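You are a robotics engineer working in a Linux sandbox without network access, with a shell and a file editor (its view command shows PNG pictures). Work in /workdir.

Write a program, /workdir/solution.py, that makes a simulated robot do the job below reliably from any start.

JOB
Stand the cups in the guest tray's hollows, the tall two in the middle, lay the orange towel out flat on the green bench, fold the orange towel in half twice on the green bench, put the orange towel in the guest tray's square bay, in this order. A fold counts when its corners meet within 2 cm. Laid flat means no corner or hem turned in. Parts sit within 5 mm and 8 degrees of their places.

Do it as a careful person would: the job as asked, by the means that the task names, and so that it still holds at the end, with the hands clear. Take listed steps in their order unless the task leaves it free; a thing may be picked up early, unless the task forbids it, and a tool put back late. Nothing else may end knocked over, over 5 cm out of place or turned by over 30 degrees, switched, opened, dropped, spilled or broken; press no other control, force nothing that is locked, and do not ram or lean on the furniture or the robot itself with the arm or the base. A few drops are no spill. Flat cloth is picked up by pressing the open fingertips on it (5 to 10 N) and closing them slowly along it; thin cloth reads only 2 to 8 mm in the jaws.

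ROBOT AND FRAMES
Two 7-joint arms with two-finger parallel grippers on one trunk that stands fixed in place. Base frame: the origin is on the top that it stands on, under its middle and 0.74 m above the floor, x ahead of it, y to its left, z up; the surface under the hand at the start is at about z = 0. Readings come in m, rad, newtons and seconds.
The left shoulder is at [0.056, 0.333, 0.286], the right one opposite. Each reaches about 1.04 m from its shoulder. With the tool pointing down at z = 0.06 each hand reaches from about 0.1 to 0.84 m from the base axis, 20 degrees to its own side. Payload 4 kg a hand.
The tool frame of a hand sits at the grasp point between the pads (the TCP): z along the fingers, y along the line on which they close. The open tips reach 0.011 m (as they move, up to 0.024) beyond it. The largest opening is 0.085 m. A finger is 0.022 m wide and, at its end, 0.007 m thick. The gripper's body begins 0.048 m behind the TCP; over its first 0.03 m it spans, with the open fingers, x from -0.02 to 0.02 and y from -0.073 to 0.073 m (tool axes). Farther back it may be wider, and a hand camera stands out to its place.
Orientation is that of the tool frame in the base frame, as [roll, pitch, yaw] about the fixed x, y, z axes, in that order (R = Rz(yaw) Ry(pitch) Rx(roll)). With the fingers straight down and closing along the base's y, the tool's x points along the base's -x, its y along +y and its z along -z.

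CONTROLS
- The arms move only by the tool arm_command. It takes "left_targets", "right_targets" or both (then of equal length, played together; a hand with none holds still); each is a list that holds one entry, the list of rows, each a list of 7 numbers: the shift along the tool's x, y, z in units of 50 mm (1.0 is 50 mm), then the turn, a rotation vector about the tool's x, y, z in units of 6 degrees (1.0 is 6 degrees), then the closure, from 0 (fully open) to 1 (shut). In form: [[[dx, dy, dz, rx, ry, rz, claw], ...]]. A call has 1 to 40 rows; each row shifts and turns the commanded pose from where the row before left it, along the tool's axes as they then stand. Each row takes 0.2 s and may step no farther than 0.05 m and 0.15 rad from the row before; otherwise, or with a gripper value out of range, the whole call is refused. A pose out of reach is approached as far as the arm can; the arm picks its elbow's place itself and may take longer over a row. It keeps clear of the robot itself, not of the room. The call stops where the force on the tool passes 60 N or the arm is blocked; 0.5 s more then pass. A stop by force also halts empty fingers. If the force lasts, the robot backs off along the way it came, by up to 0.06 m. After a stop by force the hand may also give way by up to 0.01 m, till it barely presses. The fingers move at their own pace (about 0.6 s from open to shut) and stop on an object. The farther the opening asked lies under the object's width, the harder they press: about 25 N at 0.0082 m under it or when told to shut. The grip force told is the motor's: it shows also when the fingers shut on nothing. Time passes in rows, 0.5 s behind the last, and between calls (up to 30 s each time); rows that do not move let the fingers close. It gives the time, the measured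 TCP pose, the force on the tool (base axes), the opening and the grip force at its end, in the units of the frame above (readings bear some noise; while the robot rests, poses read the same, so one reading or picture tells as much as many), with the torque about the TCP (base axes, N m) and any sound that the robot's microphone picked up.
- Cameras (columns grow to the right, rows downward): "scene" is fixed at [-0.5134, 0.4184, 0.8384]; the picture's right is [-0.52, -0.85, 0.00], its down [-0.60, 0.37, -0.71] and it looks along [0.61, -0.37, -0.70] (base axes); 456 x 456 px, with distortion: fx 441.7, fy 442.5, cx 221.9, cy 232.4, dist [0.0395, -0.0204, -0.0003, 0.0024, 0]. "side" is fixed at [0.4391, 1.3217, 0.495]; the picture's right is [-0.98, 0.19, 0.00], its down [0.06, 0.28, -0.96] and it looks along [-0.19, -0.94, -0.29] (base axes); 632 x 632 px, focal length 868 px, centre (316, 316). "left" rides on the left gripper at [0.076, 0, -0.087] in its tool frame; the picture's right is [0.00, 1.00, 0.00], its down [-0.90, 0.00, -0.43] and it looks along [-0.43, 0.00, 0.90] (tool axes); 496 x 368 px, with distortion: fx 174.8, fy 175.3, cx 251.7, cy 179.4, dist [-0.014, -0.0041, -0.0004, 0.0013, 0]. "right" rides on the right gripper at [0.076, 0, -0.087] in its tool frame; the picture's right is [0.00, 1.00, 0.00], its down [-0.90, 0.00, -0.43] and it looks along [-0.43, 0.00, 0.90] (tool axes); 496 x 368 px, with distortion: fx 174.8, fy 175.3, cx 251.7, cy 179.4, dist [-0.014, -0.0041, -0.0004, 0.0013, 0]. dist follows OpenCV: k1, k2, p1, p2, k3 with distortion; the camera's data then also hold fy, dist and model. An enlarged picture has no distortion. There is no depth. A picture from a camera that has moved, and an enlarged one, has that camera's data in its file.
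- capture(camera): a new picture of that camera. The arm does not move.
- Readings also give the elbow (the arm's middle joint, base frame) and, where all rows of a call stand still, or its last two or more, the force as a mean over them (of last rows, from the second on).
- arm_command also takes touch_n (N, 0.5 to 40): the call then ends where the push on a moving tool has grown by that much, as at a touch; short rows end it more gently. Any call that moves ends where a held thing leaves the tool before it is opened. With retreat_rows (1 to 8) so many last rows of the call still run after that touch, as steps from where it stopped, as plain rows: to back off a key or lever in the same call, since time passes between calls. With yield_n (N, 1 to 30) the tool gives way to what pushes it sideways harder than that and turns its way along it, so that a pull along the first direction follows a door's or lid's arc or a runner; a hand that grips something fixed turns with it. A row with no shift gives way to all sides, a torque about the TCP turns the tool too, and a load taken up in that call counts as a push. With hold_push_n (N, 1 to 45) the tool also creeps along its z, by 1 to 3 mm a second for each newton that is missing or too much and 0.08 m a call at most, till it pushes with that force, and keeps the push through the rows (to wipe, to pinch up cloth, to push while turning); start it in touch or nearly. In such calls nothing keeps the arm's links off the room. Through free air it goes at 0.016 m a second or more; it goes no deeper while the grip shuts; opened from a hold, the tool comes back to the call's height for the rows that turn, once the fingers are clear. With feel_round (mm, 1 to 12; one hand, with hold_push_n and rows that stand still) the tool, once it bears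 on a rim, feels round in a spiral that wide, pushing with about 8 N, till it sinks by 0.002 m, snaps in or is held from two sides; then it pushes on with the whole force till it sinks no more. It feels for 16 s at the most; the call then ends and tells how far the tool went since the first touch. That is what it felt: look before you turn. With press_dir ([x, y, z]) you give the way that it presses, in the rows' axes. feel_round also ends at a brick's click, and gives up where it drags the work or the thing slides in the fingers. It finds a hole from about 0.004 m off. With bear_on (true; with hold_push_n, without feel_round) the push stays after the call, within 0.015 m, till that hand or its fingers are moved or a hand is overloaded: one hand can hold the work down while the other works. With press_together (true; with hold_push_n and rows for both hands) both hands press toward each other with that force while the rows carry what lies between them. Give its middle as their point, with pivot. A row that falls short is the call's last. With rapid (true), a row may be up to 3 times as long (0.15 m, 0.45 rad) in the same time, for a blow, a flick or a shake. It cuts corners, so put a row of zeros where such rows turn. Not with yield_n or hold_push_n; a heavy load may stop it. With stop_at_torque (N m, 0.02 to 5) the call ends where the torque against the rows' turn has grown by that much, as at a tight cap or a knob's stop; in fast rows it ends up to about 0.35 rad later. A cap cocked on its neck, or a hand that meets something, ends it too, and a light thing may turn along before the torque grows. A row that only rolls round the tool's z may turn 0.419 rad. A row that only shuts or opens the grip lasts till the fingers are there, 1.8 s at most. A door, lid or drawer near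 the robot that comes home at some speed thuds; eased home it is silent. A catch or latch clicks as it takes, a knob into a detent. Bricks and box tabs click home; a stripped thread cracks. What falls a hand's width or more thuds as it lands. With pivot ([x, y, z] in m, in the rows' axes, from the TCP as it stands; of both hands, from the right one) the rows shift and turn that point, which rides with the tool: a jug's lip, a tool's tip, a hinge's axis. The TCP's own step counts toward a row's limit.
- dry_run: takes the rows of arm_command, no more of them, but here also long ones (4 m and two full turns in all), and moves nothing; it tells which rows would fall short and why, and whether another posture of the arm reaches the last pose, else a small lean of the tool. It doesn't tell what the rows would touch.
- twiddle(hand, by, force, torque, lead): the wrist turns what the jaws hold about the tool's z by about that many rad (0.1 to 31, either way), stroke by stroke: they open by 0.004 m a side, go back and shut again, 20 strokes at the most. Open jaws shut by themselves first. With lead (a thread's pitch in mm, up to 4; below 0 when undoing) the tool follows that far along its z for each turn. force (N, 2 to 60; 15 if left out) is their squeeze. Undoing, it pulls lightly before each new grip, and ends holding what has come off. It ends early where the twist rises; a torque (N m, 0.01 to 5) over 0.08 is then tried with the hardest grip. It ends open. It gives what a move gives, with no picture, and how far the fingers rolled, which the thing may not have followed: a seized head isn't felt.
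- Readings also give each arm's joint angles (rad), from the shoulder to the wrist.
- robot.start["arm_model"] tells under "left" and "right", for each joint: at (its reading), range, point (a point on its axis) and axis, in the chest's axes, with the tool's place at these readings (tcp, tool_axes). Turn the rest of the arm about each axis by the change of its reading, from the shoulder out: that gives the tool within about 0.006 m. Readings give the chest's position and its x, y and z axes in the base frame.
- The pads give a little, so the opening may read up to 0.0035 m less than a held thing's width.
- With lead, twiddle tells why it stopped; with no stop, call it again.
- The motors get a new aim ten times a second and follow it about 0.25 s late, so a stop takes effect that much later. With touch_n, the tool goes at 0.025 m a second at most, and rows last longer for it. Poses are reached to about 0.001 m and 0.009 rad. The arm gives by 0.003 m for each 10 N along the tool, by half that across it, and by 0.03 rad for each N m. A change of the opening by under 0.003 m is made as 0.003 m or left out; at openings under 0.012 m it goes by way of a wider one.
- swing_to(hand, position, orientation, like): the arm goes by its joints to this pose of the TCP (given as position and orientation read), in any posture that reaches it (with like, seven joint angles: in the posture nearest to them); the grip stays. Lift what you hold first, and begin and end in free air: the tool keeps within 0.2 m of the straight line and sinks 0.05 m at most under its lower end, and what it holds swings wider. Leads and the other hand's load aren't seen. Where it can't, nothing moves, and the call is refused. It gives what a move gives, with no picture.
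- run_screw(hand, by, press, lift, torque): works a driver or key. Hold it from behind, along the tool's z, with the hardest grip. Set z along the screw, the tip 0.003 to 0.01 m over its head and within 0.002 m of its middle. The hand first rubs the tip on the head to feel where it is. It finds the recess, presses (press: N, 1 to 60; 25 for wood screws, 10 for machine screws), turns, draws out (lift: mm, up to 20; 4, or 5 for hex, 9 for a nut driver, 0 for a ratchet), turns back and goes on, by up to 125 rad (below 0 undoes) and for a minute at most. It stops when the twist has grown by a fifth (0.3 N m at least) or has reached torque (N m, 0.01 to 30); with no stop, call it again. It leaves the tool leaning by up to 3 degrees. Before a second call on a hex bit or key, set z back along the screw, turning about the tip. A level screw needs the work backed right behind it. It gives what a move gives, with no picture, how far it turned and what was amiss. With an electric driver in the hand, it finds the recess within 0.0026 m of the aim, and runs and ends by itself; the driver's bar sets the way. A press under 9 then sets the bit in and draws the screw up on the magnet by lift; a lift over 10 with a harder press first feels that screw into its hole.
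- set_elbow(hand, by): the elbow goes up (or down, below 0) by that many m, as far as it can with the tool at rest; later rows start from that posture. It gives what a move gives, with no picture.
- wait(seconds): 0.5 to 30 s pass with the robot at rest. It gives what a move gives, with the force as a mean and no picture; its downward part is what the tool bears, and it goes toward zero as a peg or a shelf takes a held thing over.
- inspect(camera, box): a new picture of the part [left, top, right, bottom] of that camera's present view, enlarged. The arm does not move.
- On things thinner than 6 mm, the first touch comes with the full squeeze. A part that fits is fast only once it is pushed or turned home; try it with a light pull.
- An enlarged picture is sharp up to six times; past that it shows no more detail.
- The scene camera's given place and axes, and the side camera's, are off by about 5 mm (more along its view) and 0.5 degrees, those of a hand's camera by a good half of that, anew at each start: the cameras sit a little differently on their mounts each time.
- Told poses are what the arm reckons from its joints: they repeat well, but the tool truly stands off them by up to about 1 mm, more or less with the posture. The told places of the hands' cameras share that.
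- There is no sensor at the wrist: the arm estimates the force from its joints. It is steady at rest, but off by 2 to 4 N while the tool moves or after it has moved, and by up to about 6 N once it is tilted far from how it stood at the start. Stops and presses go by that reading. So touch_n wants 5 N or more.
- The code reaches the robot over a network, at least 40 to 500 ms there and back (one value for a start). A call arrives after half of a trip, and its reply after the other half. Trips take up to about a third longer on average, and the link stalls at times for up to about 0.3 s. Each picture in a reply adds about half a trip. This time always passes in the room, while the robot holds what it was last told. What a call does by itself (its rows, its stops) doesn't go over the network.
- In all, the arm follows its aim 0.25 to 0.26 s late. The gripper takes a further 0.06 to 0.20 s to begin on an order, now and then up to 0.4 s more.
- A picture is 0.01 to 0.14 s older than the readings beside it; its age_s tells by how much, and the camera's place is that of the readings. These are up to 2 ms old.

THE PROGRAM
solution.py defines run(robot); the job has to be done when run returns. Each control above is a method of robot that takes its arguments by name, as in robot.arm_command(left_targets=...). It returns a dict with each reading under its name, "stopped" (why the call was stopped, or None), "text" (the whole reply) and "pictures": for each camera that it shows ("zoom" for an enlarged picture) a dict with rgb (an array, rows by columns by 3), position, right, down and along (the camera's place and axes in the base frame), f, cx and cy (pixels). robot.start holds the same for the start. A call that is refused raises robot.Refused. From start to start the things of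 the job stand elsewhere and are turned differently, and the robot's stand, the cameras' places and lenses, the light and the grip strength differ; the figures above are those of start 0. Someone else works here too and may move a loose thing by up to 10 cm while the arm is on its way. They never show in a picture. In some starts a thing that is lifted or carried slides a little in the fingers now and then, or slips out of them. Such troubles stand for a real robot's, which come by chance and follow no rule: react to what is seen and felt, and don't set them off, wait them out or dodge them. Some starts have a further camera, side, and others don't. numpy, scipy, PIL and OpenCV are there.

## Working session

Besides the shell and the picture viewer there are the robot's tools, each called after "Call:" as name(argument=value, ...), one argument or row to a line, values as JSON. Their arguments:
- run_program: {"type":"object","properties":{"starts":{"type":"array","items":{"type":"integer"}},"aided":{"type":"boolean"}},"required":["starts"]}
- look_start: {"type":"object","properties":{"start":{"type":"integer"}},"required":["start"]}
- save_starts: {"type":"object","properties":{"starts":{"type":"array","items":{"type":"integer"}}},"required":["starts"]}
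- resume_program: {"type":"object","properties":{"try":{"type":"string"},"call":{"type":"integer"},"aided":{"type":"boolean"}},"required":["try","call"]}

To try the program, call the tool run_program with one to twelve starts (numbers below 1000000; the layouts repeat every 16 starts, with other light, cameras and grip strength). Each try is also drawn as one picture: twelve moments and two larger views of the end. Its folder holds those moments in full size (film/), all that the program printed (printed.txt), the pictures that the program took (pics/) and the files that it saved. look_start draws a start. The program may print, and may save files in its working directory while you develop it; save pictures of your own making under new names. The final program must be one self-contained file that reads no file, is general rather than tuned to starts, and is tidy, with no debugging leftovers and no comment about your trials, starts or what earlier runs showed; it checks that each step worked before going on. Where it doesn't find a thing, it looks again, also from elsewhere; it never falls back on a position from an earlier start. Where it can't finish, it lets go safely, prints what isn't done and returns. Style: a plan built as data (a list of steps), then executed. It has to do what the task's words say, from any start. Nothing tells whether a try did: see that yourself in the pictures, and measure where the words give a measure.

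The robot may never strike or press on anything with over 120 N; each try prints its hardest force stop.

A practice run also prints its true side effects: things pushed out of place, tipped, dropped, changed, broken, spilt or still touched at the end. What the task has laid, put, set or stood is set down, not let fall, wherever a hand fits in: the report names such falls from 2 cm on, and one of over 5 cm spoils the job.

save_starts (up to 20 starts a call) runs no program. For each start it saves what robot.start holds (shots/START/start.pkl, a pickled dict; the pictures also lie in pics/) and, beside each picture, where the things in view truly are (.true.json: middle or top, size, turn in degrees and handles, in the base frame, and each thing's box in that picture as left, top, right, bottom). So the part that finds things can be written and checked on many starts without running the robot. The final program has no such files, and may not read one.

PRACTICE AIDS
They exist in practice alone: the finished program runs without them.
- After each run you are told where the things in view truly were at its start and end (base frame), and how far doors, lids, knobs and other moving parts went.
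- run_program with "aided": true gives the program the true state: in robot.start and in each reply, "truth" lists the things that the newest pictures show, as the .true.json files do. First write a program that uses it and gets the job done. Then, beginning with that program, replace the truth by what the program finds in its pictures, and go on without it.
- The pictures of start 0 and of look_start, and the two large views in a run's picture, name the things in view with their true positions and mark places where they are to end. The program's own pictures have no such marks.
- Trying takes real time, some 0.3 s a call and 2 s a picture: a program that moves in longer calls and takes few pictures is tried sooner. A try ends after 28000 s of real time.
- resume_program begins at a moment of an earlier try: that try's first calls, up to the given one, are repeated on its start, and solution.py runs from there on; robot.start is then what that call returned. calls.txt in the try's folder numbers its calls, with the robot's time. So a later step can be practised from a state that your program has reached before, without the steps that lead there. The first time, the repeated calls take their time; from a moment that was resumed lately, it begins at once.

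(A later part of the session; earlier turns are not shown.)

Call:
run_program(
  starts=[0,1,2,3,4,5,6,7,8,10,11,12],
  aided=true,
)

```text
start 0: the program ran to its end; ended at 233 s after 71 calls; force stops 0; side effects: none; picture: runs/038_start0/film.png
truly, at the start (base frame, m): low tasting cup middle [0.213, 0.237, 0.014], turned -147.0 degrees; tall aroma cup middle [0.025, 0.18, 0.025], turned -79.0 degrees; tall aroma cup middle [0.1, 0.132, 0.025], turned 3.0 degrees; low tasting cup middle [0.183, 0.085, 0.014], turned -44.0 degrees; orange towel middle [0.408, -0.195, 0.019], its own corners [[0.423, -0.109, 0.002], [0.378, -0.175, 0.001], [0.329, -0.248, 0.001], [0.531, -0.185, 0.01]], 24% lying open; green bench top [0.345, -0.195, 0.0], turned -90.0 degrees; guest tray's square bay top [0.452, 0.23, 0.006], turned -90.0 degrees; guest tray middle [0.42, 0.23, 0.009], turned -90.0 degrees; red tape gun middle [0.254, 0.552, 0.029], turned 5.0 degrees
truly, at the end (base frame, m): low tasting cup middle [0.213, 0.237, 0.014], turned -147.0 degrees; tall aroma cup middle [0.025, 0.18, 0.025], turned -79.0 degrees; tall aroma cup middle [0.1, 0.132, 0.025], turned 3.0 degrees; low tasting cup middle [0.183, 0.085, 0.014], turned -44.0 degrees; orange towel middle [0.451, 0.211, 0.014], its own corners [[0.507, 0.271, 0.007], [0.507, 0.253, 0.008], [0.511, 0.252, 0.008], [0.515, 0.259, 0.007]], 24% lying open; green bench top [0.345, -0.195, 0.0], turned -90.0 degrees; guest tray's square bay top [0.452, 0.23, 0.006], turned -90.0 degrees; folded teal t-shirt middle [0.33, -0.61, 0.031], turned -89.0 degrees; folded teal t-shirt middle [0.34, -0.606, 0.01], turned -91.0 degrees; guest tray middle [0.42, 0.23, 0.009], turned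 -90.0 degrees; teal t-shirt middle [0.629, -0.624, 0.032], its own corners (two of the hem, then the upper outer ends) [[0.611, -0.685, 0.007], [0.605, -0.625, 0.006], [0.609, -0.542, 0.006], [0.662, -0.693, 0.006]], the middle of its top edge [0.649, -0.57, 0.011], 22% lying open; bamboo basket middle [0.62, -0.63, 0.03], turned -90.0 degrees

start 1: the program ran to its end; ended at 316 s after 94 calls; force stops 0; side effects: none; picture: runs/038_start1/film.png
truly, at the start (base frame, m): low tasting cup middle [0.133, 0.248, 0.014], turned -149.0 degrees; tall aroma cup middle [0.181, -0.034, 0.025], turned 55.0 degrees; tall aroma cup middle [0.242, 0.065, 0.025], turned -85.0 degrees; low tasting cup middle [0.092, 0.129, 0.014], turned 173.0 degrees; orange towel middle [0.336, -0.192, 0.019], its own corners [[0.345, -0.106, 0.002], [0.309, -0.172, 0.001], [0.254, -0.239, 0.002], [0.456, -0.179, 0.016]], 23% lying open; green bench top [0.345, -0.195, 0.0], turned -90.0 degrees; guest tray's square bay top [0.452, 0.23, 0.006], turned -90.0 degrees; guest tray middle [0.42, 0.23, 0.009], turned -90.0 degrees; red tape gun middle [0.254, 0.552, 0.029], turned 5.0 degrees
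truly, at the end (base frame, m): low tasting cup middle [0.133, 0.248, 0.014], turned -149.0 degrees; tall aroma cup middle [0.181, -0.034, 0.025], turned 55.0 degrees; tall aroma cup middle [0.241, 0.07, 0.025], turned -79.0 degrees; low tasting cup middle [0.092, 0.129, 0.014], turned 173.0 degrees; orange towel middle [0.453, 0.209, 0.015], its own corners [[0.516, 0.241, 0.009], [0.517, 0.26, 0.017], [0.508, 0.254, 0.007], [0.508, 0.24, 0.007]], 24% lying open; green bench top [0.345, -0.195, 0.0], turned -90.0 degrees; guest tray's square bay top [0.452, 0.23, 0.006], turned -90.0 degrees; folded teal t-shirt middle [0.33, -0.61, 0.031], turned -89.0 degrees; folded teal t-shirt middle [0.34, -0.606, 0.01], turned -91.0 degrees; guest tray middle [0.42, 0.23, 0.009], turned -90.0 degrees; teal t-shirt middle [0.629, -0.624, 0.032], its own corners (two of the hem, then the upper outer ends) [[0.611, -0.685, 0.007], [0.605, -0.625, 0.006], [0.609, -0.542, 0.006], [0.662, -0.693, 0.006]], the middle of its top edge [0.649, -0.57, 0.011], 22% lying open; bamboo basket middle [0.62, -0.63, 0.03], turned -90.0 degrees

start 2: the program ran to its end; ended at 226 s after 70 calls; force stops 0; side effects: none; picture: runs/038_start2/film.png
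truly, at the start (base frame, m): low tasting cup middle [0.198, 0.125, 0.014], turned -149.0 degrees; tall aroma cup middle [0.091, 0.174, 0.025], turned 32.0 degrees; tall aroma cup middle [0.287, 0.072, 0.025], turned 93.0 degrees; low tasting cup middle [0.204, 0.282, 0.014], turned 76.0 degrees; orange towel middle [0.385, -0.156, 0.018], its own corners [[0.338, -0.055, 0.001], [0.353, -0.145, 0.001], [0.357, -0.294, 0.002], [0.469, -0.095, 0.021]], 23% lying open; green bench top [0.345, -0.195, 0.0], turned -90.0 degrees; guest tray's square bay top [0.452, 0.23, 0.006], turned -90.0 degrees; guest tray middle [0.42, 0.23, 0.009], turned -90.0 degrees; red tape gun middle [0.254, 0.552, 0.029], turned 5.0 degrees
truly, at the end (base frame, m): low tasting cup middle [0.197, 0.126, 0.014], turned -150.0 degrees; tall aroma cup middle [0.091, 0.174, 0.025], turned 32.0 degrees; tall aroma cup middle [0.224, 0.082, 0.017], turned -174.0 degrees; low tasting cup middle [0.204, 0.282, 0.014], turned 76.0 degrees; orange towel middle [0.588, -0.031, 0.02], its own corners [[0.526, 0.05, 0.003], [0.555, -0.029, 0.008], [0.583, 0.003, 0.008], [0.645, -0.006, 0.001]], 22% lying open; green bench top [0.345, -0.195, 0.0], turned -90.0 degrees; guest tray's square bay top [0.452, 0.234, 0.006], turned -92.0 degrees; folded teal t-shirt middle [0.33, -0.61, 0.031], turned -89.0 degrees; folded teal t-shirt middle [0.34, -0.606, 0.01], turned -91.0 degrees; teal t-shirt middle [0.629, -0.624, 0.032], its own corners (two of the hem, then the upper outer ends) [[0.611, -0.685, 0.007], [0.605, -0.625, 0.006], [0.609, -0.542, 0.006], [0.662, -0.693, 0.006]], the middle of its top edge [0.649, -0.57, 0.011], 22% lying open; bamboo basket middle [0.62, -0.63, 0.03], turned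 -90.0 degrees; guest tray middle [0.42, 0.235, 0.009], turned -92.0 degrees
lay the towel flat: an arm did not get to its pose
clearing the left hand: an arm did not get to its pose
lay the towel flat: an arm did not get to its pose

start 3: the program ran to its end; ended at 207 s after 63 calls; force stops 0; side effects: none; picture: runs/038_start3/film.png
truly, at the start (base frame, m): low tasting cup middle [0.157, 0.306, 0.014], turned 104.0 degrees; tall aroma cup middle [0.23, 0.166, 0.025], turned 24.0 degrees; tall aroma cup middle [0.235, 0.059, 0.025], turned -28.0 degrees; low tasting cup middle [0.072, 0.091, 0.014], turned -93.0 degrees; orange towel middle [0.428, -0.257, 0.017], its own corners [[0.43, -0.169, 0.003], [0.402, -0.239, 0.001], [0.343, -0.33, 0.004], [0.536, -0.221, 0.013]], 25% lying open; green bench top [0.345, -0.195, 0.0], turned -90.0 degrees; guest tray's square bay top [0.452, 0.23, 0.006], turned -90.0 degrees; guest tray middle [0.42, 0.23, 0.009], turned -90.0 degrees; red tape gun middle [0.253, 0.552, 0.029], turned 5.0 degrees; leaflet middle [0.603, 0.775, 0.133], turned -90.0 degrees
truly, at the end (base frame, m): low tasting cup middle [0.157, 0.306, 0.014], turned 104.0 degrees; tall aroma cup middle [0.23, 0.166, 0.025], turned 24.0 degrees; tall aroma cup middle [0.235, 0.061, 0.025], turned -23.0 degrees; low tasting cup middle [0.072, 0.091, 0.014], turned -93.0 degrees; orange towel middle [0.455, 0.208, 0.014], its own corners [[0.512, 0.276, 0.007], [0.502, 0.257, 0.007], [0.493, 0.255, 0.007], [0.522, 0.264, 0.013]], 24% lying open; green bench top [0.345, -0.195, 0.0], turned -90.0 degrees; guest tray's square bay top [0.452, 0.23, 0.006], turned -90.0 degrees; folded teal t-shirt middle [0.33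, -0.61, 0.031], turned -89.0 degrees; folded teal t-shirt middle [0.34, -0.606, 0.01], turned -91.0 degrees; guest tray middle [0.42, 0.23, 0.009], turned -90.0 degrees; teal t-shirt middle [0.629, -0.624, 0.032], its own corners (two of the hem, then the upper outer ends) [[0.611, -0.685, 0.007], [0.606, -0.625, 0.006], [0.609, -0.542, 0.006], [0.662, -0.693, 0.006]], the middle of its top edge [0.649, -0.57, 0.011], 22% lying open; bamboo basket middle [0.62, -0.63, 0.03], turned -90.0 degrees

start 4: the program ran to its end; ended at 171 s after 62 calls; force stops 0; side effects: none; picture: runs/038_start4/film.png
truly, at the start (base frame, m): low tasting cup middle [0.155, 0.342, 0.014], turned 88.0 degrees; tall aroma cup middle [0.181, 0.006, 0.025], turned 109.0 degrees; tall aroma cup middle [0.198, 0.269, 0.025], turned -162.0 degrees; low tasting cup middle [0.084, 0.056, 0.014], turned 172.0 degrees; orange towel middle [0.407, -0.25, 0.018], its own corners [[0.402, -0.143, 0.001], [0.374, -0.229, 0.001], [0.336, -0.345, 0.019], [0.503, -0.209, 0.019]], 24% lying open; green bench top [0.345, -0.195, 0.0], turned -90.0 degrees; guest tray's square bay top [0.452, 0.23, 0.006], turned -90.0 degrees; guest tray middle [0.42, 0.23, 0.009], turned -90.0 degrees; red tape gun middle [0.253, 0.552, 0.029], turned 5.0 degrees
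truly, at the end (base frame, m): low tasting cup middle [0.155, 0.342, 0.014], turned 88.0 degrees; tall aroma cup middle [0.181, 0.006, 0.025], turned 109.0 degrees; tall aroma cup middle [0.198, 0.269, 0.025], turned -162.0 degrees; low tasting cup middle [0.084, 0.056, 0.014], turned 172.0 degrees; orange towel middle [0.449, 0.205, 0.015], its own corners [[0.497, 0.274, 0.007], [0.48, 0.218, 0.007], [0.516, 0.255, 0.007], [0.513, 0.275, 0.007]], 26% lying open; green bench top [0.345, -0.195, 0.0], turned -90.0 degrees; guest tray's square bay top [0.452, 0.23, 0.006], turned -90.0 degrees; folded teal t-shirt middle [0.33, -0.61, 0.031], turned -89.0 degrees; folded teal t-shirt middle [0.34, -0.606, 0.01], turned -91.0 degrees; guest tray middle [0.42, 0.23, 0.009], turned -90.0 degrees; teal t-shirt middle [0.629, -0.624, 0.032], its own corners (two of the hem, then the upper outer ends) [[0.611, -0.685, 0.007], [0.606, -0.625, 0.006], [0.609, -0.542, 0.006], [0.662, -0.693, 0.006]], the middle of its top edge [0.649, -0.57, 0.011], 22% lying open; bamboo basket middle [0.62, -0.63, 0.03], turned -90.0 degrees

start 5: the program ran to its end; ended at 320 s after 105 calls; force stops 0; side effects: none; picture: runs/038_start5/film.png
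truly, at the start (base frame, m): low tasting cup middle [0.167, 0.231, 0.014], turned -67.0 degrees; tall aroma cup middle [0.241, 0.295, 0.025], turned -156.0 degrees; tall aroma cup middle [0.087, 0.063, 0.025], turned 104.0 degrees; low tasting cup middle [0.18, 0.015, 0.014], turned -177.0 degrees; orange towel middle [0.436, -0.2, 0.017], its own corners [[0.408, -0.12, 0.002], [0.406, -0.193, 0.001], [0.377, -0.263, 0.002], [0.547, -0.145, 0.017]], 24% lying open; green bench top [0.345, -0.195, 0.0], turned -90.0 degrees; guest tray's square bay top [0.452, 0.23, 0.006], turned -90.0 degrees; guest tray middle [0.42, 0.23, 0.009], turned -90.0 degrees; red tape gun middle [0.253, 0.552, 0.029], turned 5.0 degrees
truly, at the end (base frame, m): low tasting cup middle [0.167, 0.231, 0.014], turned -67.0 degrees; tall aroma cup middle [0.241, 0.295, 0.025], turned -156.0 degrees; tall aroma cup middle [0.087, 0.063, 0.025], turned 104.0 degrees; low tasting cup middle [0.18, 0.015, 0.014], turned -177.0 degrees; orange towel middle [0.437, 0.226, 0.016], its own corners [[0.39, 0.307, 0.007], [0.385, 0.298, 0.011], [0.439, 0.265, 0.007], [0.389, 0.283, 0.007]], 25% lying open; green bench top [0.345, -0.195, 0.0], turned -90.0 degrees; guest tray's square bay top [0.452, 0.23, 0.006], turned -90.0 degrees; folded teal t-shirt middle [0.33, -0.61, 0.031], turned -89.0 degrees; folded teal t-shirt middle [0.34, -0.606, 0.01], turned -91.0 degrees; guest tray middle [0.42, 0.23, 0.009], turned -90.0 degrees; teal t-shirt middle [0.629, -0.624, 0.032], its own corners (two of the hem, then the upper outer ends) [[0.611, -0.685, 0.007], [0.606, -0.625, 0.006], [0.609, -0.542, 0.006], [0.662, -0.693, 0.006]], the middle of its top edge [0.649, -0.57, 0.011], 22% lying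 open; bamboo basket middle [0.62, -0.63, 0.03], turned -90.0 degrees

start 6: the program ran to its end; ended at 181 s after 63 calls; force stops 0; side effects: none; picture: runs/038_start6/film.png
truly, at the start (base frame, m): low tasting cup middle [0.107, -0.014, 0.014], turned 161.0 degrees; tall aroma cup middle [0.186, 0.227, 0.025], turned 178.0 degrees; tall aroma cup middle [0.198, 0.129, 0.025], turned 159.0 degrees; low tasting cup middle [0.073, 0.232, 0.014], turned -43.0 degrees; orange towel middle [0.369, -0.172, 0.018], its own corners [[0.337, -0.09, 0.007], [0.342, -0.167, 0.001], [0.315, -0.268, 0.002], [0.453, -0.103, 0.011]], 24% lying open; green bench top [0.295, -0.195, 0.0], turned -90.0 degrees; guest tray's square bay top [0.402, 0.23, 0.006], turned -90.0 degrees; guest tray middle [0.37, 0.23, 0.009], turned -90.0 degrees
truly, at the end (base frame, m): low tasting cup middle [0.107, -0.014, 0.014], turned 161.0 degrees; tall aroma cup middle [0.186, 0.227, 0.025], turned 178.0 degrees; tall aroma cup middle [0.198, 0.129, 0.025], turned 159.0 degrees; low tasting cup middle [0.073, 0.232, 0.014], turned -43.0 degrees; orange towel middle [0.403, 0.212, 0.012], its own corners [[0.465, 0.281, 0.007], [0.454, 0.267, 0.007], [0.468, 0.259, 0.007], [0.468, 0.276, 0.009]], 27% lying open; green bench top [0.295, -0.195, 0.0], turned -90.0 degrees; guest tray's square bay top [0.402, 0.23, 0.006], turned -90.0 degrees; folded teal t-shirt middle [0.28, -0.61, 0.031], turned -89.0 degrees; folded teal t-shirt middle [0.29, -0.606, 0.01], turned -91.0 degrees; teal t-shirt middle [0.579, -0.624, 0.032], its own corners (two of the hem, then the upper outer ends) [[0.561, -0.685, 0.007], [0.555, -0.625, 0.006], [0.559, -0.542, 0.006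], [0.612, -0.693, 0.006]], the middle of its top edge [0.599, -0.57, 0.011], 22% lying open; bamboo basket middle [0.57, -0.63, 0.03], turned -90.0 degrees; guest tray middle [0.37, 0.23, 0.009], turned -90.0 degrees

start 7: the program ran to its end; ended at 176 s after 63 calls; force stops 0; side effects: none; picture: runs/038_start7/film.png
truly, at the start (base frame, m): low tasting cup middle [0.118, 0.148, 0.014], turned 64.0 degrees; tall aroma cup middle [0.139, 0.065, 0.025], turned -74.0 degrees; tall aroma cup middle [0.193, 0.358, 0.025], turned 88.0 degrees; low tasting cup middle [0.233, 0.195, 0.014], turned 130.0 degrees; orange towel middle [0.408, -0.29, 0.015], its own corners [[0.433, -0.204, 0.003], [0.386, -0.268, 0.001], [0.307, -0.343, 0.002], [0.514, -0.266, 0.001]], 25% lying open; green bench top [0.345, -0.195, 0.0], turned -90.0 degrees; guest tray's square bay top [0.452, 0.23, 0.006], turned -90.0 degrees; guest tray middle [0.42, 0.23, 0.009], turned -90.0 degrees; red tape gun middle [0.253, 0.552, 0.029], turned 5.0 degrees
truly, at the end (base frame, m): low tasting cup middle [0.118, 0.148, 0.014], turned 64.0 degrees; tall aroma cup middle [0.139, 0.065, 0.025], turned -74.0 degrees; tall aroma cup middle [0.193, 0.358, 0.025], turned 88.0 degrees; low tasting cup middle [0.233, 0.195, 0.014], turned 130.0 degrees; orange towel middle [0.454, 0.214, 0.014], its own corners [[0.518, 0.275, 0.007], [0.515, 0.245, 0.009], [0.513, 0.236, 0.007], [0.518, 0.28, 0.008]], 26% lying open; green bench top [0.345, -0.195, 0.0], turned -90.0 degrees; guest tray's square bay top [0.452, 0.23, 0.006], turned -90.0 degrees; folded teal t-shirt middle [0.33, -0.61, 0.031], turned -89.0 degrees; folded teal t-shirt middle [0.34, -0.606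, 0.01], turned -91.0 degrees; guest tray middle [0.42, 0.23, 0.009], turned -90.0 degrees; teal t-shirt middle [0.629, -0.624, 0.032], its own corners (two of the hem, then the upper outer ends) [[0.611, -0.685, 0.007], [0.606, -0.625, 0.006], [0.609, -0.542, 0.006], [0.662, -0.693, 0.006]], the middle of its top edge [0.649, -0.57, 0.011], 22% lying open; bamboo basket middle [0.62, -0.63, 0.03], turned -90.0 degrees

start 8: the program ran to its end; ended at 277 s after 81 calls; force stops 0; side effects: none; picture: runs/038_start8/film.png
truly, at the start (base frame, m): low tasting cup middle [0.143, 0.087, 0.014], turned -16.0 degrees; tall aroma cup middle [0.12, 0.219, 0.025], turned -80.0 degrees; tall aroma cup middle [0.179, -0.005, 0.025], turned 155.0 degrees; low tasting cup middle [0.161, 0.307, 0.014], turned 129.0 degrees; orange towel middle [0.356, -0.185, 0.018], its own corners [[0.305, -0.062, 0.001], [0.328, -0.16, 0.001], [0.296, -0.224, 0.001], [0.478, -0.173, 0.006]], 25% lying open; green bench top [0.345, -0.195, 0.0], turned -90.0 degrees; guest tray's square bay top [0.452, 0.23, 0.006], turned -90.0 degrees; guest tray middle [0.42, 0.23, 0.009], turned -90.0 degrees; red tape gun middle [0.254, 0.552, 0.029], turned 5.0 degrees
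truly, at the end (base frame, m): low tasting cup middle [0.143, 0.087, 0.014], turned -16.0 degrees; tall aroma cup middle [0.12, 0.219, 0.025], turned -80.0 degrees; tall aroma cup middle [0.179, -0.005, 0.025], turned 155.0 degrees; low tasting cup middle [0.161, 0.307, 0.014], turned 129.0 degrees; orange towel middle [0.467, -0.066, 0.008], its own corners [[0.422, -0.157, 0.004], [0.614, -0.09, 0.001], [0.447, -0.171, 0.006], [0.371, 0.031, 0.001]], 41% lying open; green bench top [0.345, -0.195, 0.0], turned -90.0 degrees; guest tray's square bay top [0.452, 0.23, 0.006], turned -90.0 degrees; folded teal t-shirt middle [0.33, -0.61, 0.031], turned -89.0 degrees; folded teal t-shirt middle [0.34, -0.606, 0.01], turned -91.0 degrees; teal t-shirt middle [0.629, -0.624, 0.032], its own corners (two of the hem, then the upper outer ends) [[0.611, -0.685, 0.007], [0.605, -0.625, 0.006], [0.609, -0.542, 0.006], [0.662, -0.693, 0.006]], the middle of its top edge [0.649, -0.57, 0.011], 22% lying open; bamboo basket middle [0.62, -0.63, 0.03], turned -90.0 degrees
truly, parts that move: brown carton right top flap turns from 90 (shut) to 0 (open) degrees: -0 at the start, -0 to -0 on the way, -0 at the end; brown carton back top flap turns from 90 (shut) to 0 (open) degrees: 0 at the start, 0 to 0 on the way, 0 at the end; brown carton right wall turns from 90 (shut) to 0 (open) degrees: 2 at the start, 2 to 2 on the way, 2 at the end; brown carton back wall turns from 90 (shut) to 0 (open) degrees: 178 at the start, 178 to 178 on the way, 178 at the end
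lay the towel flat: an arm did not get to its pose

start 10: the program ran to its end; ended at 181 s after 62 calls; force stops 0; side effects: none; picture: runs/038_start10/film.png
truly, at the start (base frame, m): low tasting cup middle [0.24, 0.305, 0.014], turned 94.0 degrees; tall aroma cup middle [0.233, 0.245, 0.025], turned -179.0 degrees; tall aroma cup middle [0.215, 0.121, 0.025], turned -152.0 degrees; low tasting cup middle [0.048, 0.151, 0.014], turned 37.0 degrees; orange towel middle [0.375, -0.149, 0.015], its own corners [[0.401, -0.065, 0.002], [0.353, -0.127, 0.001], [0.272, -0.215, 0.001], [0.48, -0.139, 0.002]], 24% lying open; green bench top [0.345, -0.195, 0.0], turned -90.0 degrees; guest tray's square bay top [0.452, 0.23, 0.006], turned -90.0 degrees; guest tray middle [0.42, 0.23, 0.009], turned -90.0 degrees
truly, at the end (base frame, m): low tasting cup middle [0.24, 0.305, 0.014], turned 94.0 degrees; tall aroma cup middle [0.233, 0.245, 0.025], turned -179.0 degrees; tall aroma cup middle [0.215, 0.121, 0.025], turned -152.0 degrees; low tasting cup middle [0.048, 0.151, 0.014], turned 37.0 degrees; orange towel middle [0.456, 0.222, 0.013], its own corners [[0.512, 0.299, 0.01], [0.513, 0.286, 0.007], [0.517, 0.273, 0.007], [0.523, 0.286, 0.01]], 26% lying open; green bench top [0.345, -0.195, 0.0], turned -90.0 degrees; guest tray's square bay top [0.452, 0.23, 0.006], turned -90.0 degrees; folded teal t-shirt middle [0.33, -0.61, 0.031], turned -89.0 degrees; folded teal t-shirt middle [0.34, -0.606, 0.01], turned -91.0 degrees; guest tray middle [0.42, 0.23, 0.009], turned -90.0 degrees; teal t-shirt middle [0.629, -0.624, 0.032], its own corners (two of the hem, then the upper outer ends) [[0.611, -0.685, 0.007], [0.605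, -0.625, 0.006], [0.609, -0.542, 0.006], [0.662, -0.693, 0.006]], the middle of its top edge [0.649, -0.57, 0.011], 22% lying open; bamboo basket middle [0.62, -0.63, 0.03], turned -90.0 degrees

start 11: the program ran to its end; ended at 193 s after 63 calls; force stops 0; side effects: none; picture: runs/038_start11/film.png
truly, at the start (base frame, m): low tasting cup middle [0.223, 0.268, 0.014], turned 44.0 degrees; tall aroma cup middle [0.183, 0.14, 0.025], turned 34.0 degrees; tall aroma cup middle [0.124, 0.246, 0.025], turned -144.0 degrees; low tasting cup middle [0.176, 0.352, 0.014], turned 161.0 degrees; orange towel middle [0.395, -0.206, 0.016], its own corners [[0.389, -0.121, 0.002], [0.363, -0.194, 0.001], [0.32, -0.302, 0.004], [0.495, -0.159, 0.002]], 25% lying open; green bench top [0.345, -0.145, 0.0], turned -90.0 degrees; guest tray's square bay top [0.452, 0.28, 0.006], turned -90.0 degrees; guest tray middle [0.42, 0.28, 0.009], turned -90.0 degrees; red tape gun middle [0.254, 0.602, 0.029], turned 5.0 degrees
truly, at the end (base frame, m): low tasting cup middle [0.223, 0.268, 0.014], turned 44.0 degrees; tall aroma cup middle [0.183, 0.14, 0.025], turned 34.0 degrees; tall aroma cup middle [0.124, 0.246, 0.025], turned -144.0 degrees; low tasting cup middle [0.176, 0.352, 0.014], turned 161.0 degrees; orange towel middle [0.437, 0.278, 0.012], its own corners [[0.498, 0.359, 0.008], [0.495, 0.339, 0.007], [0.468, 0.331, 0.007], [0.511, 0.344, 0.01]], 27% lying open; green bench top [0.345, -0.145, 0.0], turned -90.0 degrees; guest tray's square bay top [0.452, 0.28, 0.006], turned -90.0 degrees; folded teal t-shirt middle [0.33, -0.56, 0.031], turned -89.0 degrees; folded teal t-shirt middle [0.34, -0.556, 0.01], turned -91.0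 degrees; teal t-shirt middle [0.629, -0.574, 0.032], its own corners (two of the hem, then the upper outer ends) [[0.611, -0.635, 0.007], [0.605, -0.575, 0.006], [0.609, -0.492, 0.006], [0.662, -0.643, 0.006]], the middle of its top edge [0.649, -0.52, 0.011], 22% lying open; bamboo basket middle [0.62, -0.58, 0.03], turned -90.0 degrees; guest tray middle [0.42, 0.28, 0.009], turned -90.0 degrees

start 12: the program ran to its end; ended at 248 s after 71 calls; force stops 0; side effects: none; picture: runs/038_start12/film.png
truly, at the start (base frame, m): low tasting cup middle [0.135, 0.227, 0.014], turned -33.0 degrees; tall aroma cup middle [0.118, 0.045, 0.025], turned -142.0 degrees; tall aroma cup middle [0.281, 0.069, 0.025], turned -12.0 degrees; low tasting cup middle [0.179, 0.119, 0.014], turned -95.0 degrees; orange towel middle [0.443, -0.153, 0.02], its own corners [[0.441, -0.059, 0.002], [0.41, -0.131, 0.001], [0.374, -0.216, 0.001], [0.563, -0.137, 0.011]], 23% lying open; green bench top [0.345, -0.195, 0.0], turned -90.0 degrees; guest tray's square bay top [0.452, 0.23, 0.006], turned -90.0 degrees; guest tray middle [0.42, 0.23, 0.009], turned -90.0 degrees; red tape gun middle [0.254, 0.552, 0.029], turned 5.0 degrees
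truly, at the end (base frame, m): low tasting cup middle [0.135, 0.227, 0.014], turned -33.0 degrees; tall aroma cup middle [0.118, 0.045, 0.025], turned -142.0 degrees; tall aroma cup middle [0.28, 0.093, 0.025], turned -18.0 degrees; low tasting cup middle [0.179, 0.119, 0.014], turned -95.0 degrees; orange towel middle [0.451, 0.215, 0.012], its own corners [[0.498, 0.29, 0.007], [0.511, 0.274, 0.007], [0.524, 0.26, 0.007], [0.52, 0.283, 0.007]], 28% lying open; green bench top [0.345, -0.195, 0.0], turned -90.0 degrees; guest tray's square bay top [0.452, 0.23, 0.006], turned -90.0 degrees; folded teal t-shirt middle [0.33, -0.61, 0.031], turned -89.0 degrees; folded teal t-shirt middle [0.34, -0.606, 0.01], turned -91.0 degrees; guest tray middle [0.42, 0.231, 0.009], turned -90.0 degrees; teal t-shirt middle [0.629, -0.624, 0.032], its own corners (two of the hem, then the upper outer ends) [[0.611, -0.685, 0.007], [0.605, -0.625, 0.006], [0.609, -0.542, 0.006], [0.662, -0.693, 0.006]], the middle of its top edge [0.649, -0.57, 0.011], 22% lying open; bamboo basket middle [0.62, -0.63, 0.03], turned -90.0 degrees
```

```bash
cd /workdir && ls && ls dev src && python3 dev/rs.py 3 400 038 2>&1 | tail -150
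```

```text
__pycache__
dev
pics
runs
shots
solution.py
src
start0
tmp
dev:
c1.py
callno.py
core_v1.py
cz.py
cz2.py
devhead.py
devtail.py
e1.py
e10.py
e10head.py
e10lib.py
e11.py
e12.py
e13.py
e14.py
e14lib.py
e15.py
e15lib.py
e16.py
e17.py
e17lib.py
e18.py
e19.py
e2.py
e20.py
e3.py
e4.py
e5.py
e6.py
e6lib.py
e7.py
e8.py
e9.py
f1.py
f1err.py
fake.py
fk.py
fk2.py
fk3.py
fk4.py
fold_midline.py
gapchk.py
kmont.py
lib0.py
mk.sh
mk2.sh
mk3.sh
mont.py
o9.py
off1.py
off2.py
off3.py
off4.py
off5.py
off6.py
off7.py
off8.py
pack.py
passes.py
pm.py
pm2.py
raw.py
rs.py
seq.py
sh.sh
slip.py
src_v23
src_v29
src_v30
sum10.py
sum9.py
tail.py
tips.py
v.sh
x1.py
x2.py
x3.py
x4.py
x5.py
x6.py
xlib.py

src:
10_core.py
20_tray.py
22_cups.py
24_cupmove.py
26_cupdo.py
30_outline.py
40_cloth.py
45_spread.py
50_fold.py
60_plan.py
038_start0 H3.1/0.0 H3.5/2.3 H2.3/2.3 H2.3/2.3 1=8(z16) VAR 0 0 0 H3.9/4.7 up=44(z153) laid=31(z42) free=31(z29) 2=31(z29) [7,-6,1 28,-13,4 17,-9,5] H8.6 pinched=16(z37) lifted=14(z80) laid=15(z48) bay=19(z40) [-12,8,0 -18,0,1 -19,4,1] BAY [3, -18] [-1, -19] 8
038_start1 H3.7/3.0 H4.8/2.2 H0.0/3.0 H1.5/1.9 H3.0/2.2 H2.2/2.2 1=23(z15) VAR 1 0 1 H3.3/4.1 up=31(z151) laid=36(z39) free=37(z30) 2=37(z30) [32,-18,0 8,-11,0 12,-5,4] H9.6 pinched=20(z38) lifted=27(z82) laid=22(z49) bay=24(z41) [14,0,0 1,8,2 20,9,10] BAY [2, -28] [1, -21] 4
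038_start2 H2.8/0.8 H3.2/8.0 TROUBLE lay the towel flat an arm did not get to its pose H2.0/2.8 H2.0/0.0 H2.0/0.0 H2.4/0.8 TROUBLE lay the towel flat an arm did not get to its pose
038_start3 H5.6/2.0 H2.8/2.4 H2.0/2.0 1=11(z12) VAR 1 1 0 H4.4/4.0 up=42(z155) laid=17(z43) free=18(z21) 2=18(z21) [17,4,1 8,-7,1 0,8,6] H6.4 pinched=30(z47) lifted=34(z86) laid=34(z56) bay=31(z39) [-19,-10,0 -21,-19,0 -12,10,6] BAY [2, -24] [3, -22] 4
038_start4 H3.2/2.4 H2.4/2.4 H2.4/2.4 1=37(z16) VAR 0 0 1 H4.3/4.0 up=61(z156) laid=66(z45) free=66(z27) 2=66(z27) [1,-27,0 -31,31,4 -7,13,4] H10.3 pinched=49(z31) lifted=47(z75) laid=51(z42) bay=66(z36) [-56,-17,0 -19,19,0 1,16,0] BAY [0, -24] [-3, -25] 7
038_start5 H3.6/0.0 H3.2/2.1 H2.3/2.3 H2.3/2.3 H2.3/2.3 H2.3/2.3 H2.3/2.3 1=9(z17) VAR 1 0 2 H4.4/3.6 up=38(z154) laid=34(z41) free=33(z21) 2=33(z21) [-31,-12,1 -27,-3,1 -12,-9,2] H6.3 pinched=29(z39) lifted=33(z93) laid=60(z51) bay=65(z33) [-42,49,0 -24,-1,0 -9,-5,4] BAY [-7, 1] [-15, -4] -2
038_start6 H8.0/2.4 H2.4/1.5 H2.4/2.0 1=8(z15) VAR 0 1 0 H3.6/9.2 up=40(z155) laid=21(z43) free=22(z24) 2=22(z24) [-21,5,0 -13,-9,3 -16,11,7] H6.5 pinched=16(z37) lifted=26(z79) laid=26(z47) bay=22(z29) [-14,-11,0 -22,3,0 -5,3,2] BAY [-2, -15] [1, -18] -1
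038_start7 H3.6/2.0 H2.4/2.4 H2.0/2.4 1=11(z16) VAR 1 1 1 H4.0/11.6 up=44(z153) laid=27(z40) free=27(z16) 2=27(z16) [24,-12,1 2,-4,1 14,-5,4] H6.8 pinched=15(z39) lifted=15(z83) laid=15(z50) bay=44(z37) [-39,-5,0 5,0,1 -30,-3,2] BAY [4, -17] [2, -16] -1
038_start8 H2.7/2.7 H2.3/2.3 H7.4/2.3 H8.6/4.3 TROUBLE lay the towel flat an arm did not get to its pose H3.1/4.3 H4.3
038_start10 H3.5/2.5 H2.5/2.5 H2.5/2.5 1=4(z14) VAR 0 1 1 H6.0/12.0 up=48(z152) laid=29(z41) free=24(z26) 2=24(z26) [-16,5,1 -11,10,3 6,-1,7] H6.7 pinched=13(z39) lifted=22(z84) laid=19(z51) bay=27(z35) [-13,4,0 13,-1,3 0,10,3] BAY [3, -5] [4, -8] 1
038_start11 H3.6/2.3 H2.3/2.9 H2.0/2.3 1=10(z14) VAR 1 1 2 H4.4/4.4 up=47(z152) laid=37(z41) free=37(z28) 2=37(z28) [-22,-1,0 -35,11,1 -13,7,2] H5.2 pinched=34(z41) lifted=38(z98) laid=31(z55) bay=45(z31) [-8,-27,0 20,3,1 5,16,3] BAY [-10, 2] [-15, -2] 3
038_start12 H2.9/0.0 H3.5/2.0 H2.4/2.9 H2.0/2.4 1=23(z15) VAR 0 0 0 H3.3/3.5 up=47(z154) laid=48(z42) free=48(z22) 2=48(z22) [15,-20,1 15,-13,2 31,-37,3] H5.9 pinched=22(z36) lifted=25(z77) laid=20(z46) bay=40(z28) [-16,13,0 -30,26,0 -7,22,0] BAY [1, -17] [-1, -15] 2
```

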